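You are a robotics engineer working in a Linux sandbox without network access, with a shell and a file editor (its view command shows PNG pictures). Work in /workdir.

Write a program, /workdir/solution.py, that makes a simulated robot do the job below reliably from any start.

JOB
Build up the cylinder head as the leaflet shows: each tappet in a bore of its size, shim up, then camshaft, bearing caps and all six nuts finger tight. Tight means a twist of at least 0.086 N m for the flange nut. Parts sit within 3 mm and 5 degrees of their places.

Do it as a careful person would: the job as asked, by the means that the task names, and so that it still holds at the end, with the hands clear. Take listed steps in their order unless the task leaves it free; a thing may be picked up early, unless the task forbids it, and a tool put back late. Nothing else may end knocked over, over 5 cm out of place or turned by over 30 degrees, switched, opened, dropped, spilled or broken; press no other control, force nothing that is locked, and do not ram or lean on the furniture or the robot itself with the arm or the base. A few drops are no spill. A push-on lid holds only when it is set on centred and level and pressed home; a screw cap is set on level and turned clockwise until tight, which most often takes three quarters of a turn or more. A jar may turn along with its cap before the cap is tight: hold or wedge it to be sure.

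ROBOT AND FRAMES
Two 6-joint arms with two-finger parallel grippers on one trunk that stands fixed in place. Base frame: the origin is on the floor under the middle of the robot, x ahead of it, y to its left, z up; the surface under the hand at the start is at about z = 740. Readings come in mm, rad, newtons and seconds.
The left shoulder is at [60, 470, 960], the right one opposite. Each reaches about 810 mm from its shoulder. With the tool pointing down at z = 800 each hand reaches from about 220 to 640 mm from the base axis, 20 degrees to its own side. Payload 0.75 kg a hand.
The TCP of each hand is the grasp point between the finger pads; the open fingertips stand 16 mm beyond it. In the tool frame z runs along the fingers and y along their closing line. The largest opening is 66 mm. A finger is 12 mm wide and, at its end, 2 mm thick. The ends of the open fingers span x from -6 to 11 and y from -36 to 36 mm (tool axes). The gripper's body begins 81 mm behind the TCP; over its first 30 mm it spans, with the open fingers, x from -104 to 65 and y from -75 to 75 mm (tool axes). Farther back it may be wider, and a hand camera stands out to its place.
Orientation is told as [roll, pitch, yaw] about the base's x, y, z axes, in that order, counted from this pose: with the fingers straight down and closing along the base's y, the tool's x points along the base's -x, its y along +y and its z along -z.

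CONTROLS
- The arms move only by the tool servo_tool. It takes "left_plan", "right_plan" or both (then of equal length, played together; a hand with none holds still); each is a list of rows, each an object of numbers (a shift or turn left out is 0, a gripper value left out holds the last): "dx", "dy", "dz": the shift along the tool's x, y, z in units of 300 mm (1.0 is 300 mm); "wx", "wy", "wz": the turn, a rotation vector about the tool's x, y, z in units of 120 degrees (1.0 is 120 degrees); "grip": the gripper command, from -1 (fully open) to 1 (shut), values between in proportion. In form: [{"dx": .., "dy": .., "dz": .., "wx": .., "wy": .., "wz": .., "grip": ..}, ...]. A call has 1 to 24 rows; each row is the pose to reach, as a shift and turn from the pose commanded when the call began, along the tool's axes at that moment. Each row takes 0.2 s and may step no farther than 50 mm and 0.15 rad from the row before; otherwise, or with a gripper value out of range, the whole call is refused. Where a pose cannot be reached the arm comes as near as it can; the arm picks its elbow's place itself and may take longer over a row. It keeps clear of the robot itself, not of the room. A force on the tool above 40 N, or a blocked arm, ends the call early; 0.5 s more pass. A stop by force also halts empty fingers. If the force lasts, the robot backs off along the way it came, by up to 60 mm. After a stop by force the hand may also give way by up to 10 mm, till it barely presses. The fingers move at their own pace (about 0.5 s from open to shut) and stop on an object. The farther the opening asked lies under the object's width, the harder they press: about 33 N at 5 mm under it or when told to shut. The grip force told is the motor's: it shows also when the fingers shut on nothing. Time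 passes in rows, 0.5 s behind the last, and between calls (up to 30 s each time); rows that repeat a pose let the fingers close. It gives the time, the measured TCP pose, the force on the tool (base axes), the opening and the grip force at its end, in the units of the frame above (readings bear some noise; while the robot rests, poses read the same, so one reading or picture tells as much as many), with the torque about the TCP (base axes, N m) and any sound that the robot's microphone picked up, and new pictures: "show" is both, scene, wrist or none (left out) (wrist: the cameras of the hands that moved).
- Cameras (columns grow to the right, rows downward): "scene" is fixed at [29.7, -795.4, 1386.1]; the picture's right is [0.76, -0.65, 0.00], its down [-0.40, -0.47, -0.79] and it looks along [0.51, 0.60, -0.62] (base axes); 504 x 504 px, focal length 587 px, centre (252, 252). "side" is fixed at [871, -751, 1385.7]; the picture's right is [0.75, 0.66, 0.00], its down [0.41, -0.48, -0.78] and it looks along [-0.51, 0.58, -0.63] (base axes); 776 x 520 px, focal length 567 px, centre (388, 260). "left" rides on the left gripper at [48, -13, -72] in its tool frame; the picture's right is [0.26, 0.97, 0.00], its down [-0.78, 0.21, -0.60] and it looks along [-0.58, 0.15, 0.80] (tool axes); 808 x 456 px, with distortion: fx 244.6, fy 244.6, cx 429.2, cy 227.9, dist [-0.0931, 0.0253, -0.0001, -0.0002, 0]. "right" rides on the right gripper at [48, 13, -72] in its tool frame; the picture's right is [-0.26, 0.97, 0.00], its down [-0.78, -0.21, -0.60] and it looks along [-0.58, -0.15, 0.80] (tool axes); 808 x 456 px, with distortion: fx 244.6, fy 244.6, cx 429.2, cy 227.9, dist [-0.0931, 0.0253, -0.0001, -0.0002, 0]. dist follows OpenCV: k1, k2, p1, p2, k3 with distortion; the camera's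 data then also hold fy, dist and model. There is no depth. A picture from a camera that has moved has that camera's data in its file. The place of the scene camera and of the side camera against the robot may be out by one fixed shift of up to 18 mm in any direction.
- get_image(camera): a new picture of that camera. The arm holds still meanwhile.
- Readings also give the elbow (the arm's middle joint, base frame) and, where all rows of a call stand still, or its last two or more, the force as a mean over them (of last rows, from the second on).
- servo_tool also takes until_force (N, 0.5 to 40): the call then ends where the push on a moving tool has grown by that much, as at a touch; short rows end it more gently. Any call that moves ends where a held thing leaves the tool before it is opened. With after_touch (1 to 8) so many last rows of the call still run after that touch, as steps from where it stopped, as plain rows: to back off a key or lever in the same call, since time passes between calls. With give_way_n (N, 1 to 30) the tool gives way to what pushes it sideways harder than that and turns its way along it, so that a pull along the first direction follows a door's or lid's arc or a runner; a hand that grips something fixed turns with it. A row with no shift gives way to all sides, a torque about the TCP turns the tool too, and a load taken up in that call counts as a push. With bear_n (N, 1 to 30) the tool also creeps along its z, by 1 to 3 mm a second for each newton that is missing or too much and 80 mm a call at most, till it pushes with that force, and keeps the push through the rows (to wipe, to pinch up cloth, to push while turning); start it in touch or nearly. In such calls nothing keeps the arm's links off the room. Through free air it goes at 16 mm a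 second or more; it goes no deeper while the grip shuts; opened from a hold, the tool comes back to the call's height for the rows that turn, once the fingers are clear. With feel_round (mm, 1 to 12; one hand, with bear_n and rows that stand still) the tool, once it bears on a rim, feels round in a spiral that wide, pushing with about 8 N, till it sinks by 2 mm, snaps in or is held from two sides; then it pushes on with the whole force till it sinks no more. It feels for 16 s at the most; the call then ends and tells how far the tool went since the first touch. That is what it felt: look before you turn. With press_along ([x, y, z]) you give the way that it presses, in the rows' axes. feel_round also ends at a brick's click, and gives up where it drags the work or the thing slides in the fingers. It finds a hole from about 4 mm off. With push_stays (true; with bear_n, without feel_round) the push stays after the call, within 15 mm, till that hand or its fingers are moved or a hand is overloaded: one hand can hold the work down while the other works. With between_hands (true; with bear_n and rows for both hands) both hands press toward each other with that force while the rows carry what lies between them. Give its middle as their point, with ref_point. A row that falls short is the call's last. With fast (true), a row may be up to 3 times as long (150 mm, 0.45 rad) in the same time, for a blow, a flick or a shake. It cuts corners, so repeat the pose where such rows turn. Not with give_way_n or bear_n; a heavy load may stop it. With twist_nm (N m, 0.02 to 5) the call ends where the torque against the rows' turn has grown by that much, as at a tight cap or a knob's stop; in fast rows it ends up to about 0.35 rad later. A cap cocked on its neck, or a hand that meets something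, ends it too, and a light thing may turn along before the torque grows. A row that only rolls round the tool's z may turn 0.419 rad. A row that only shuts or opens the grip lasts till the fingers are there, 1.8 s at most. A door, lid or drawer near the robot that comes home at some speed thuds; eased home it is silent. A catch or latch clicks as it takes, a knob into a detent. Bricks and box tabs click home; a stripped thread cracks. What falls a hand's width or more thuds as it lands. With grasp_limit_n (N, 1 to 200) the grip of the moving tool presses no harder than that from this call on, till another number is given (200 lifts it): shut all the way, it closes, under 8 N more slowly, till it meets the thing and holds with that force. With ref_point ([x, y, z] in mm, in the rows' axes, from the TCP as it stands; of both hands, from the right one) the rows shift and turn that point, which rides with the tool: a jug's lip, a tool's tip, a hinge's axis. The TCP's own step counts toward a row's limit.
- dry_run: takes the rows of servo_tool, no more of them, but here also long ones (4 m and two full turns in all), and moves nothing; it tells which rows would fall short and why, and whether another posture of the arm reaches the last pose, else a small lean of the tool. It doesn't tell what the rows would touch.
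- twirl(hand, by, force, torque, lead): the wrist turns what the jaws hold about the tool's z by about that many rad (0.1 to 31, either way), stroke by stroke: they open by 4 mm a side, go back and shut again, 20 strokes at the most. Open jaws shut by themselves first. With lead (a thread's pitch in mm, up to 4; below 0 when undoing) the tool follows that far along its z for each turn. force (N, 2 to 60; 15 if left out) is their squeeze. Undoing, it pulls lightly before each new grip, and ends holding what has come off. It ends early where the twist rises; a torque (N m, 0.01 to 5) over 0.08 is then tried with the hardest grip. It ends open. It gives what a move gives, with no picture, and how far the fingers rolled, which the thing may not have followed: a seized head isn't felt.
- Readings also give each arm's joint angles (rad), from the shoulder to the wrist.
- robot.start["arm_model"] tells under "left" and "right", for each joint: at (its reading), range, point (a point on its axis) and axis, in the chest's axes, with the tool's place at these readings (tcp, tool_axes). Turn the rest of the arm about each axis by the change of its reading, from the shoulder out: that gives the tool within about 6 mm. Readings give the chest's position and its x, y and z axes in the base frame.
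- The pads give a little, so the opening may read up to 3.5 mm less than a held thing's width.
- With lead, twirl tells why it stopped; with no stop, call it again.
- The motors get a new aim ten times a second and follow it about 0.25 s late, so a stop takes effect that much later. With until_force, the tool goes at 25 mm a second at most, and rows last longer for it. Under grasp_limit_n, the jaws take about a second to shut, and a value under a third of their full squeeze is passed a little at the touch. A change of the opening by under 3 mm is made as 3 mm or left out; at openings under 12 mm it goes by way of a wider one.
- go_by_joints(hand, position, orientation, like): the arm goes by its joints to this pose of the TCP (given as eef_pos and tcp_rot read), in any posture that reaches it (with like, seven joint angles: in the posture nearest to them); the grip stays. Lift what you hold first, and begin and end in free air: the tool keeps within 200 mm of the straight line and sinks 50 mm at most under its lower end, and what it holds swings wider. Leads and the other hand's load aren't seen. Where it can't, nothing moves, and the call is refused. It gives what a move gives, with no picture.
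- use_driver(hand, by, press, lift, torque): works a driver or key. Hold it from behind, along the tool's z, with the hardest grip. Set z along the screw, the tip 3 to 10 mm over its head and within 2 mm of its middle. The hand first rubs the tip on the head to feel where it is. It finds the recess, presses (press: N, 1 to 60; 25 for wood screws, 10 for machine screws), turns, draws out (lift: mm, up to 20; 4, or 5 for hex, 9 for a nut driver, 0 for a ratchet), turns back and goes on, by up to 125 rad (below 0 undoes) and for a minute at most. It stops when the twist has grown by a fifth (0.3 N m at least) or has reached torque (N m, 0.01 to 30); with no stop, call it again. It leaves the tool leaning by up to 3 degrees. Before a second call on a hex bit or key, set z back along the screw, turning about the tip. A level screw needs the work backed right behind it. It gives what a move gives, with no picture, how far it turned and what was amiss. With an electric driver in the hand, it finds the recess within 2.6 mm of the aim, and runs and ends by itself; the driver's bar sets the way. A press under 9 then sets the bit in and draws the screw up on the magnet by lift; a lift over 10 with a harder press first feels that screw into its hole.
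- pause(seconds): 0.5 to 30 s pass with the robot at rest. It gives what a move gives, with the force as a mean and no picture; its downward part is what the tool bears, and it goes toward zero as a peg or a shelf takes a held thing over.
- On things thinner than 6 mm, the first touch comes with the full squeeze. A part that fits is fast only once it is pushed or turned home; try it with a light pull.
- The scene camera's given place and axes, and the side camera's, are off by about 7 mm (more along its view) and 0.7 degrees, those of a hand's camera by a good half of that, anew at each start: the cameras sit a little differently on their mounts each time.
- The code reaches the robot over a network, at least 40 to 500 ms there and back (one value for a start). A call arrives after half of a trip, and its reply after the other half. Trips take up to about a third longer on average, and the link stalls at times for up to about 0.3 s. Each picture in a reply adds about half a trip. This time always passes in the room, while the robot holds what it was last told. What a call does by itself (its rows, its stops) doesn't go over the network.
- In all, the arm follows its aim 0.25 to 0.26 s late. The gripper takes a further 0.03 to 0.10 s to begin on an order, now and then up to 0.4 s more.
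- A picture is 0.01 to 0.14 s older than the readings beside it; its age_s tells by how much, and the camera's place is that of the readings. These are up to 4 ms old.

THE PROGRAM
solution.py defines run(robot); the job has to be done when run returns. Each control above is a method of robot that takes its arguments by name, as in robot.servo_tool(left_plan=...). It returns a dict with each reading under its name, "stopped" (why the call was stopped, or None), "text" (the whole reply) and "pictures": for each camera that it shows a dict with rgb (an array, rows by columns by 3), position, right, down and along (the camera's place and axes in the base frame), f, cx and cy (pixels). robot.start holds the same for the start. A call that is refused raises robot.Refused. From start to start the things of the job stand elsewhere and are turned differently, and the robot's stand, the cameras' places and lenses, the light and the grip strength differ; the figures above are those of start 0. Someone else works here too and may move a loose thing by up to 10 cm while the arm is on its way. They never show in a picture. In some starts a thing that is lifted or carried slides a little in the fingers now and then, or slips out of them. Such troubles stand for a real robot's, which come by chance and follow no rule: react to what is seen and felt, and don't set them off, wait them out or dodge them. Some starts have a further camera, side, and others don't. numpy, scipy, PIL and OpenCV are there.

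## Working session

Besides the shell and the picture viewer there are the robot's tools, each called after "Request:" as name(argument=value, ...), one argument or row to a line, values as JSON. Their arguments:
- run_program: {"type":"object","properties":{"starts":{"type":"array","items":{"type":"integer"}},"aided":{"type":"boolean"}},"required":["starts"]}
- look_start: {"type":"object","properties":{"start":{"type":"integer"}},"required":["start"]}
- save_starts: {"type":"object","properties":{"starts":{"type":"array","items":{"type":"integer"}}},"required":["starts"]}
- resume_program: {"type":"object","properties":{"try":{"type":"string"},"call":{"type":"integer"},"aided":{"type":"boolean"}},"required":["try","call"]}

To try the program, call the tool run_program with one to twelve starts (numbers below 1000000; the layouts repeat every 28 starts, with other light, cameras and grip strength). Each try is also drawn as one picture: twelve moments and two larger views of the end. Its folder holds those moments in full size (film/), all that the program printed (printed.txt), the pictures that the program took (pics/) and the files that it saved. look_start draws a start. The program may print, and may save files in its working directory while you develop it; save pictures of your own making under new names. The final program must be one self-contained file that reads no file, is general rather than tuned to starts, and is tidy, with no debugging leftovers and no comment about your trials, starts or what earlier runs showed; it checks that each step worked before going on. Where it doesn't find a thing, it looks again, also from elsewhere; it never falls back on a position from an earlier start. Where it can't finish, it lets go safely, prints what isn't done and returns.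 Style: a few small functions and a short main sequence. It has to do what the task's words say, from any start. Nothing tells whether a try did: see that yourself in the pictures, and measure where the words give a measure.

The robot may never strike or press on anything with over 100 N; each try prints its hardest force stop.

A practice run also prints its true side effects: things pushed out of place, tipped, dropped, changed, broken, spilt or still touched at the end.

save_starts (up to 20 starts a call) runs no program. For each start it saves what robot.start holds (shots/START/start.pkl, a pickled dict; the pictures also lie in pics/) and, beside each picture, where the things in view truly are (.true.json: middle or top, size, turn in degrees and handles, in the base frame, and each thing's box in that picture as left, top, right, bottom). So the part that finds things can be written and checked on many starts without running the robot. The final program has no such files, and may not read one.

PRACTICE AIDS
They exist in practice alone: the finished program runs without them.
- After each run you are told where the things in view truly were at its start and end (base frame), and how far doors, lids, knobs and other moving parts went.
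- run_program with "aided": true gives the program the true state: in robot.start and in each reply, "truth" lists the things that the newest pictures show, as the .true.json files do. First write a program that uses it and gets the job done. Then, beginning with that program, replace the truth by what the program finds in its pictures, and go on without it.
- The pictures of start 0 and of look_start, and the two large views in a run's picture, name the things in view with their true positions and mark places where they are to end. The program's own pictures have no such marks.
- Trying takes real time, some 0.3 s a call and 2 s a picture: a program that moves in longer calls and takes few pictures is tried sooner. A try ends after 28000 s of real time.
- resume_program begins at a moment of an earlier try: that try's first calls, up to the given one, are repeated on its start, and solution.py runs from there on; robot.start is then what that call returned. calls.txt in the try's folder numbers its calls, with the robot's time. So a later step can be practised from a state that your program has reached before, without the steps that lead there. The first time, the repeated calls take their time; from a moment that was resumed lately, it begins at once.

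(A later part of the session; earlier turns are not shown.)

View /workdir/tmp/a.png

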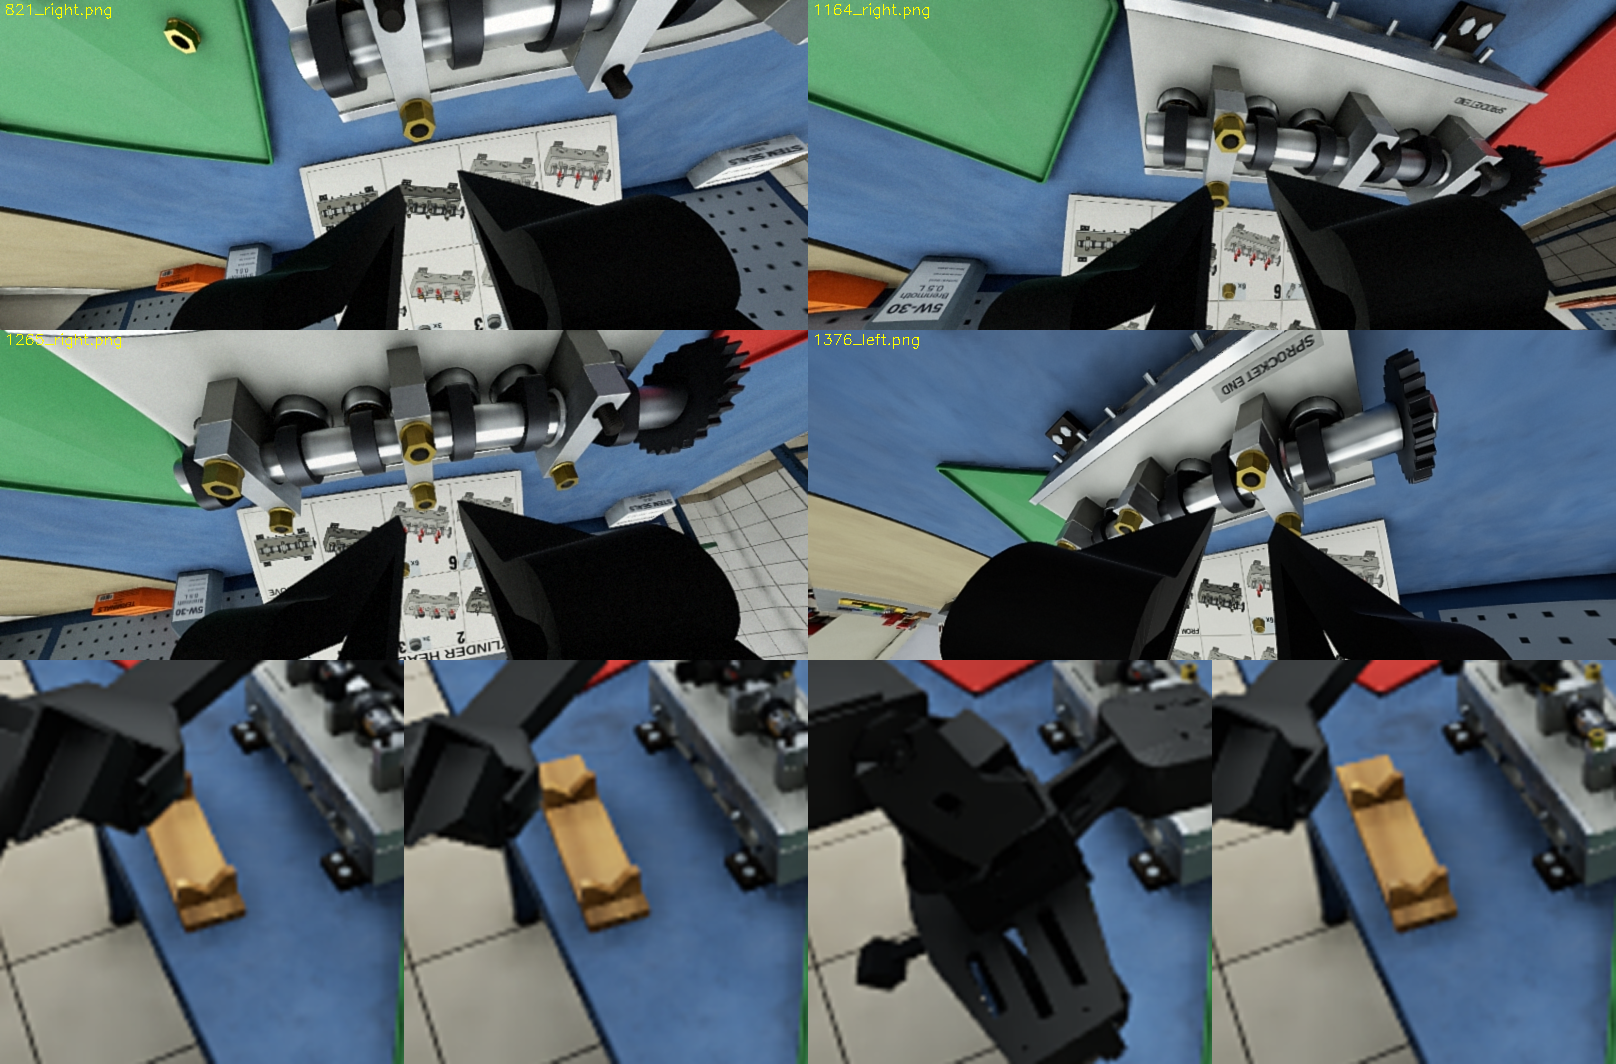

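View /workdir/tmp/b.png

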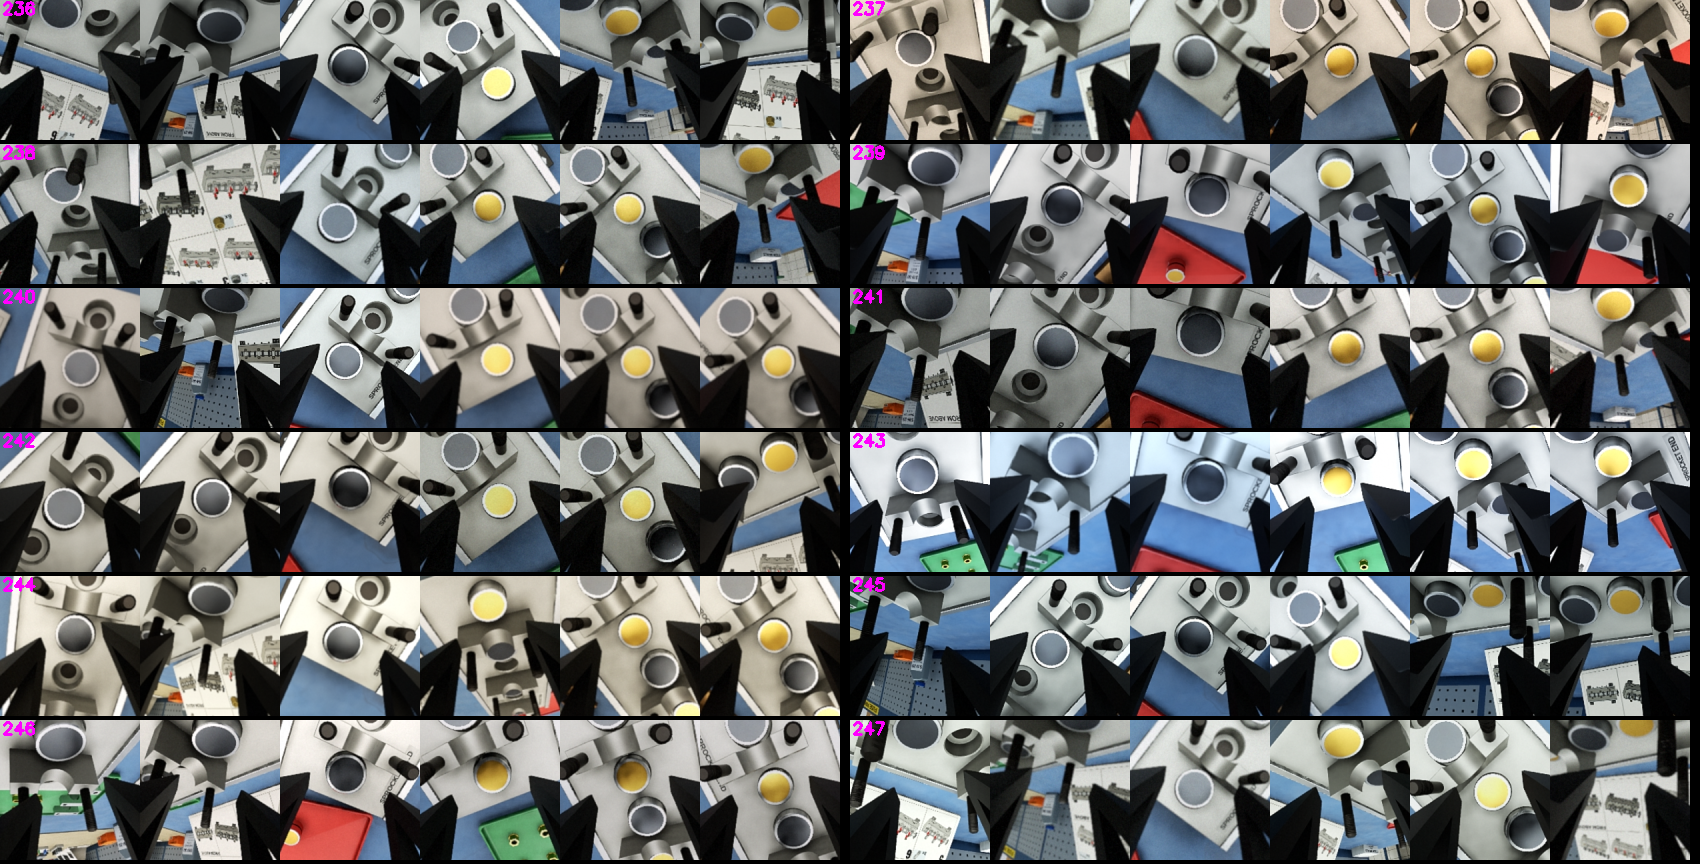

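View /workdir/tmp/c.png

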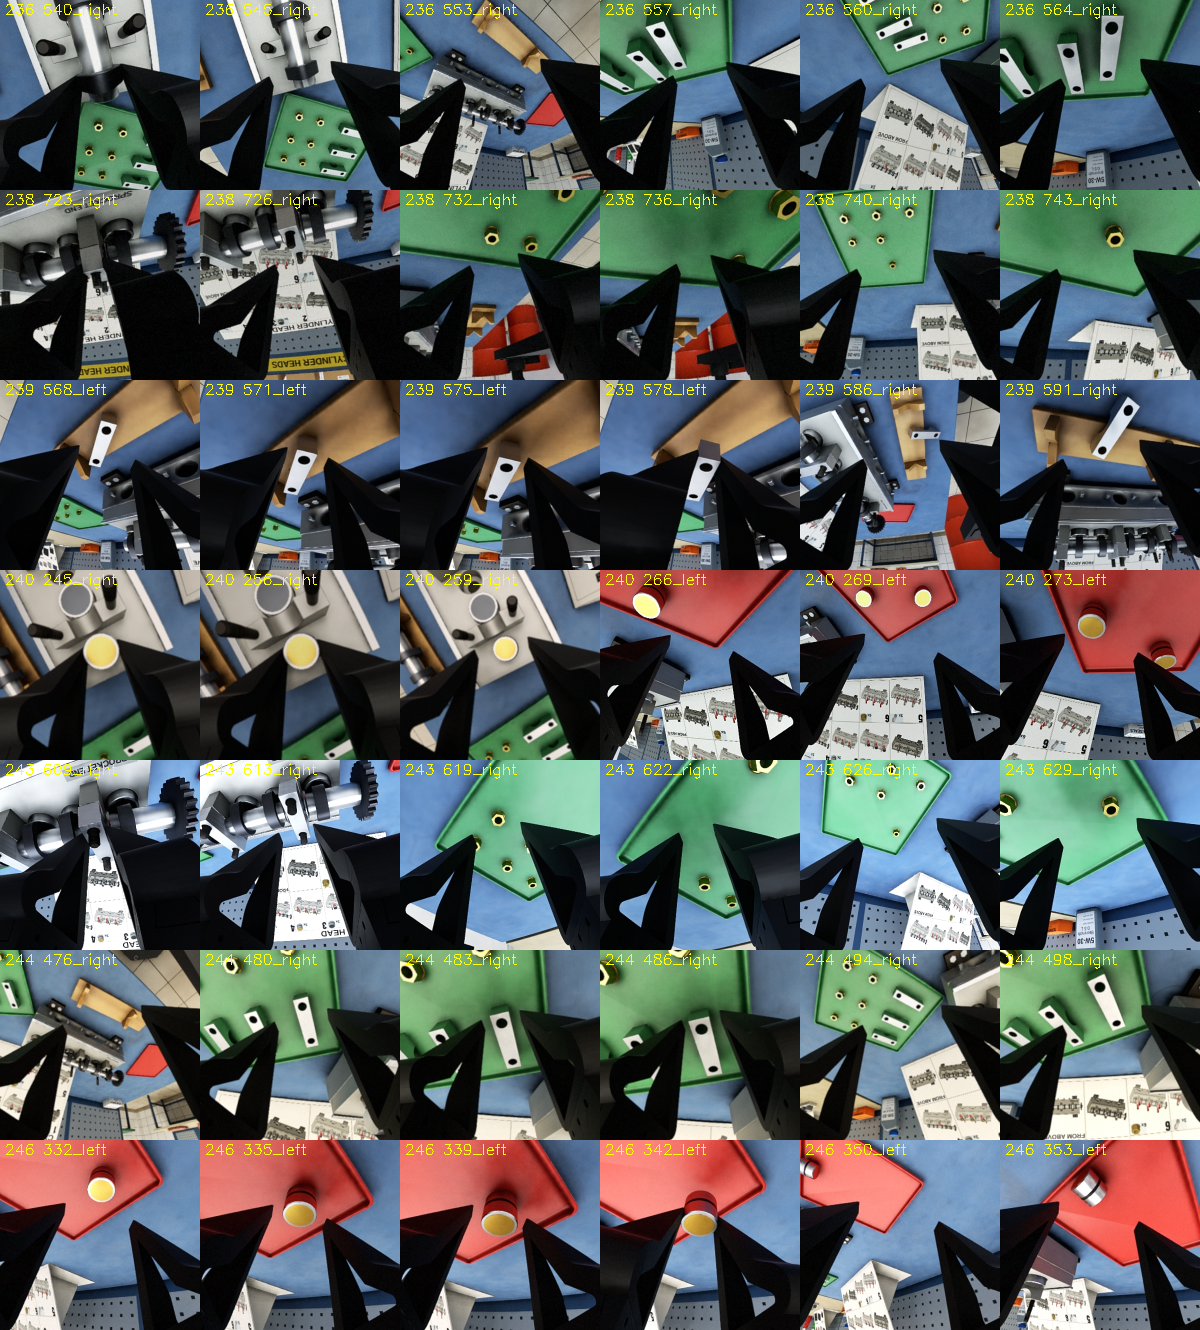

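View /workdir/tmp/z.png

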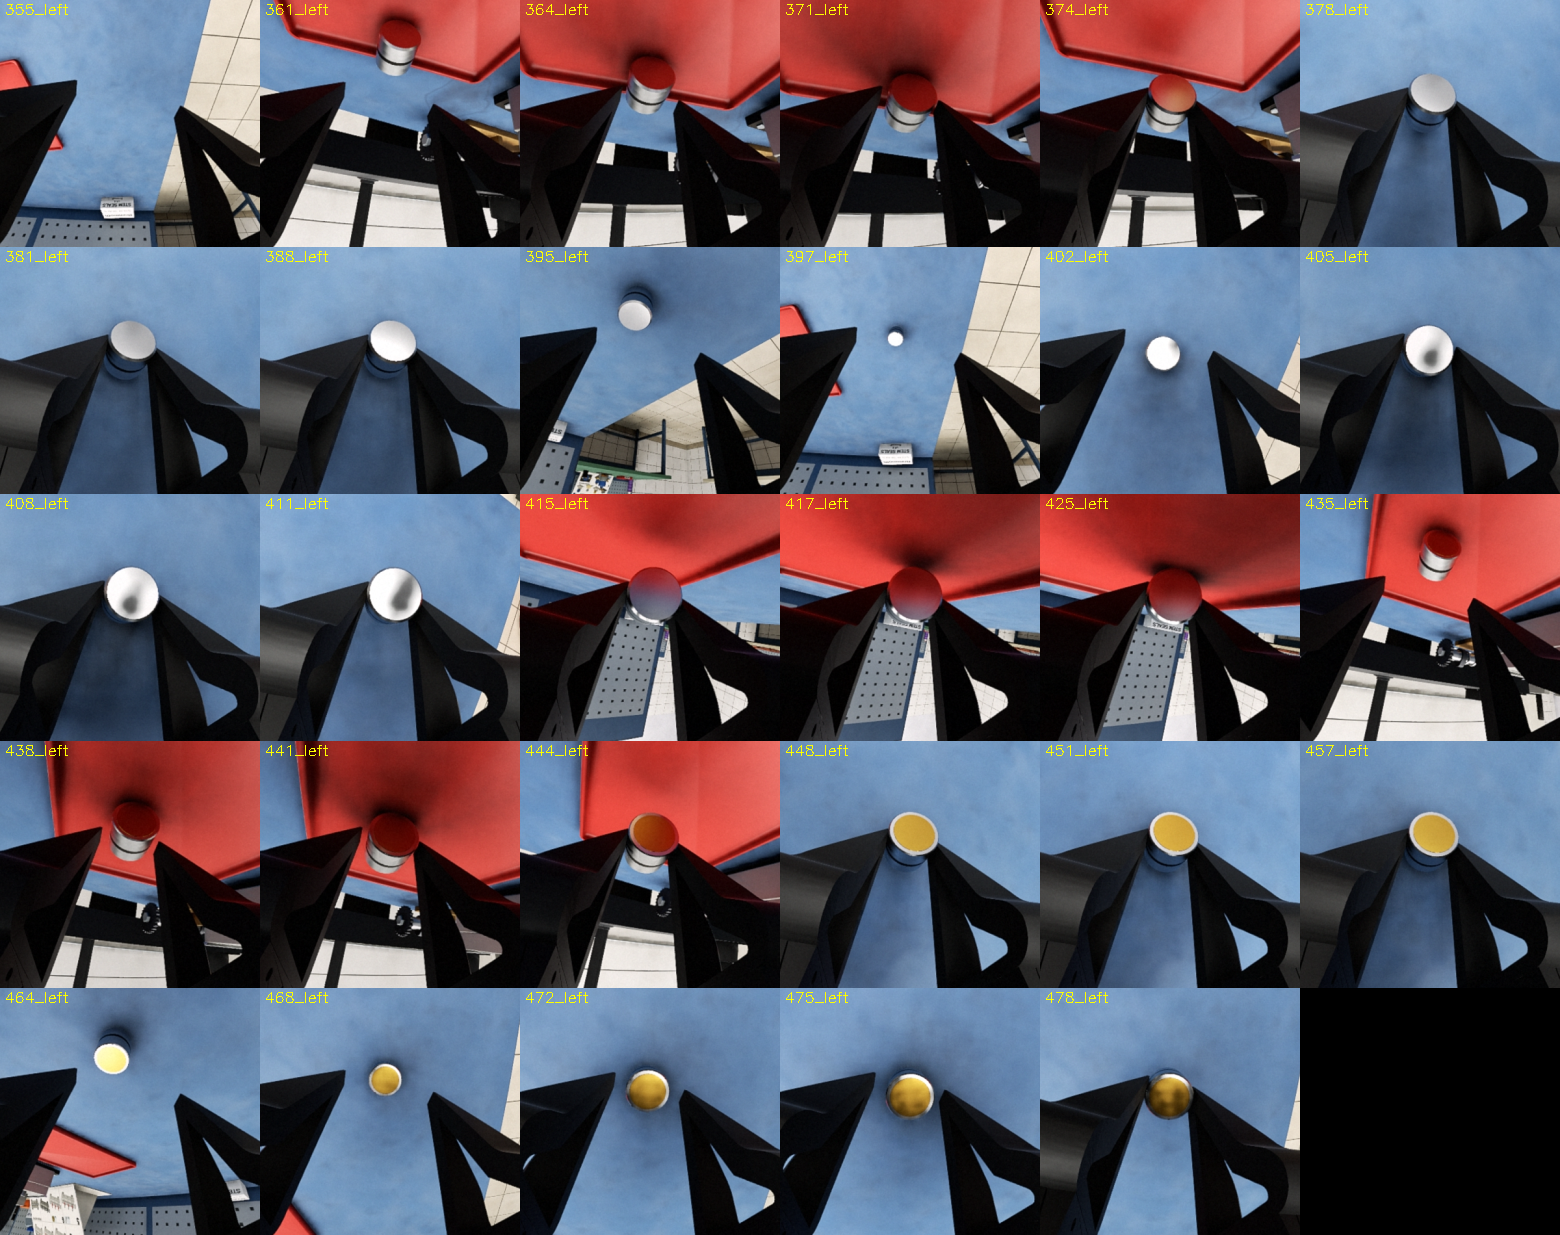

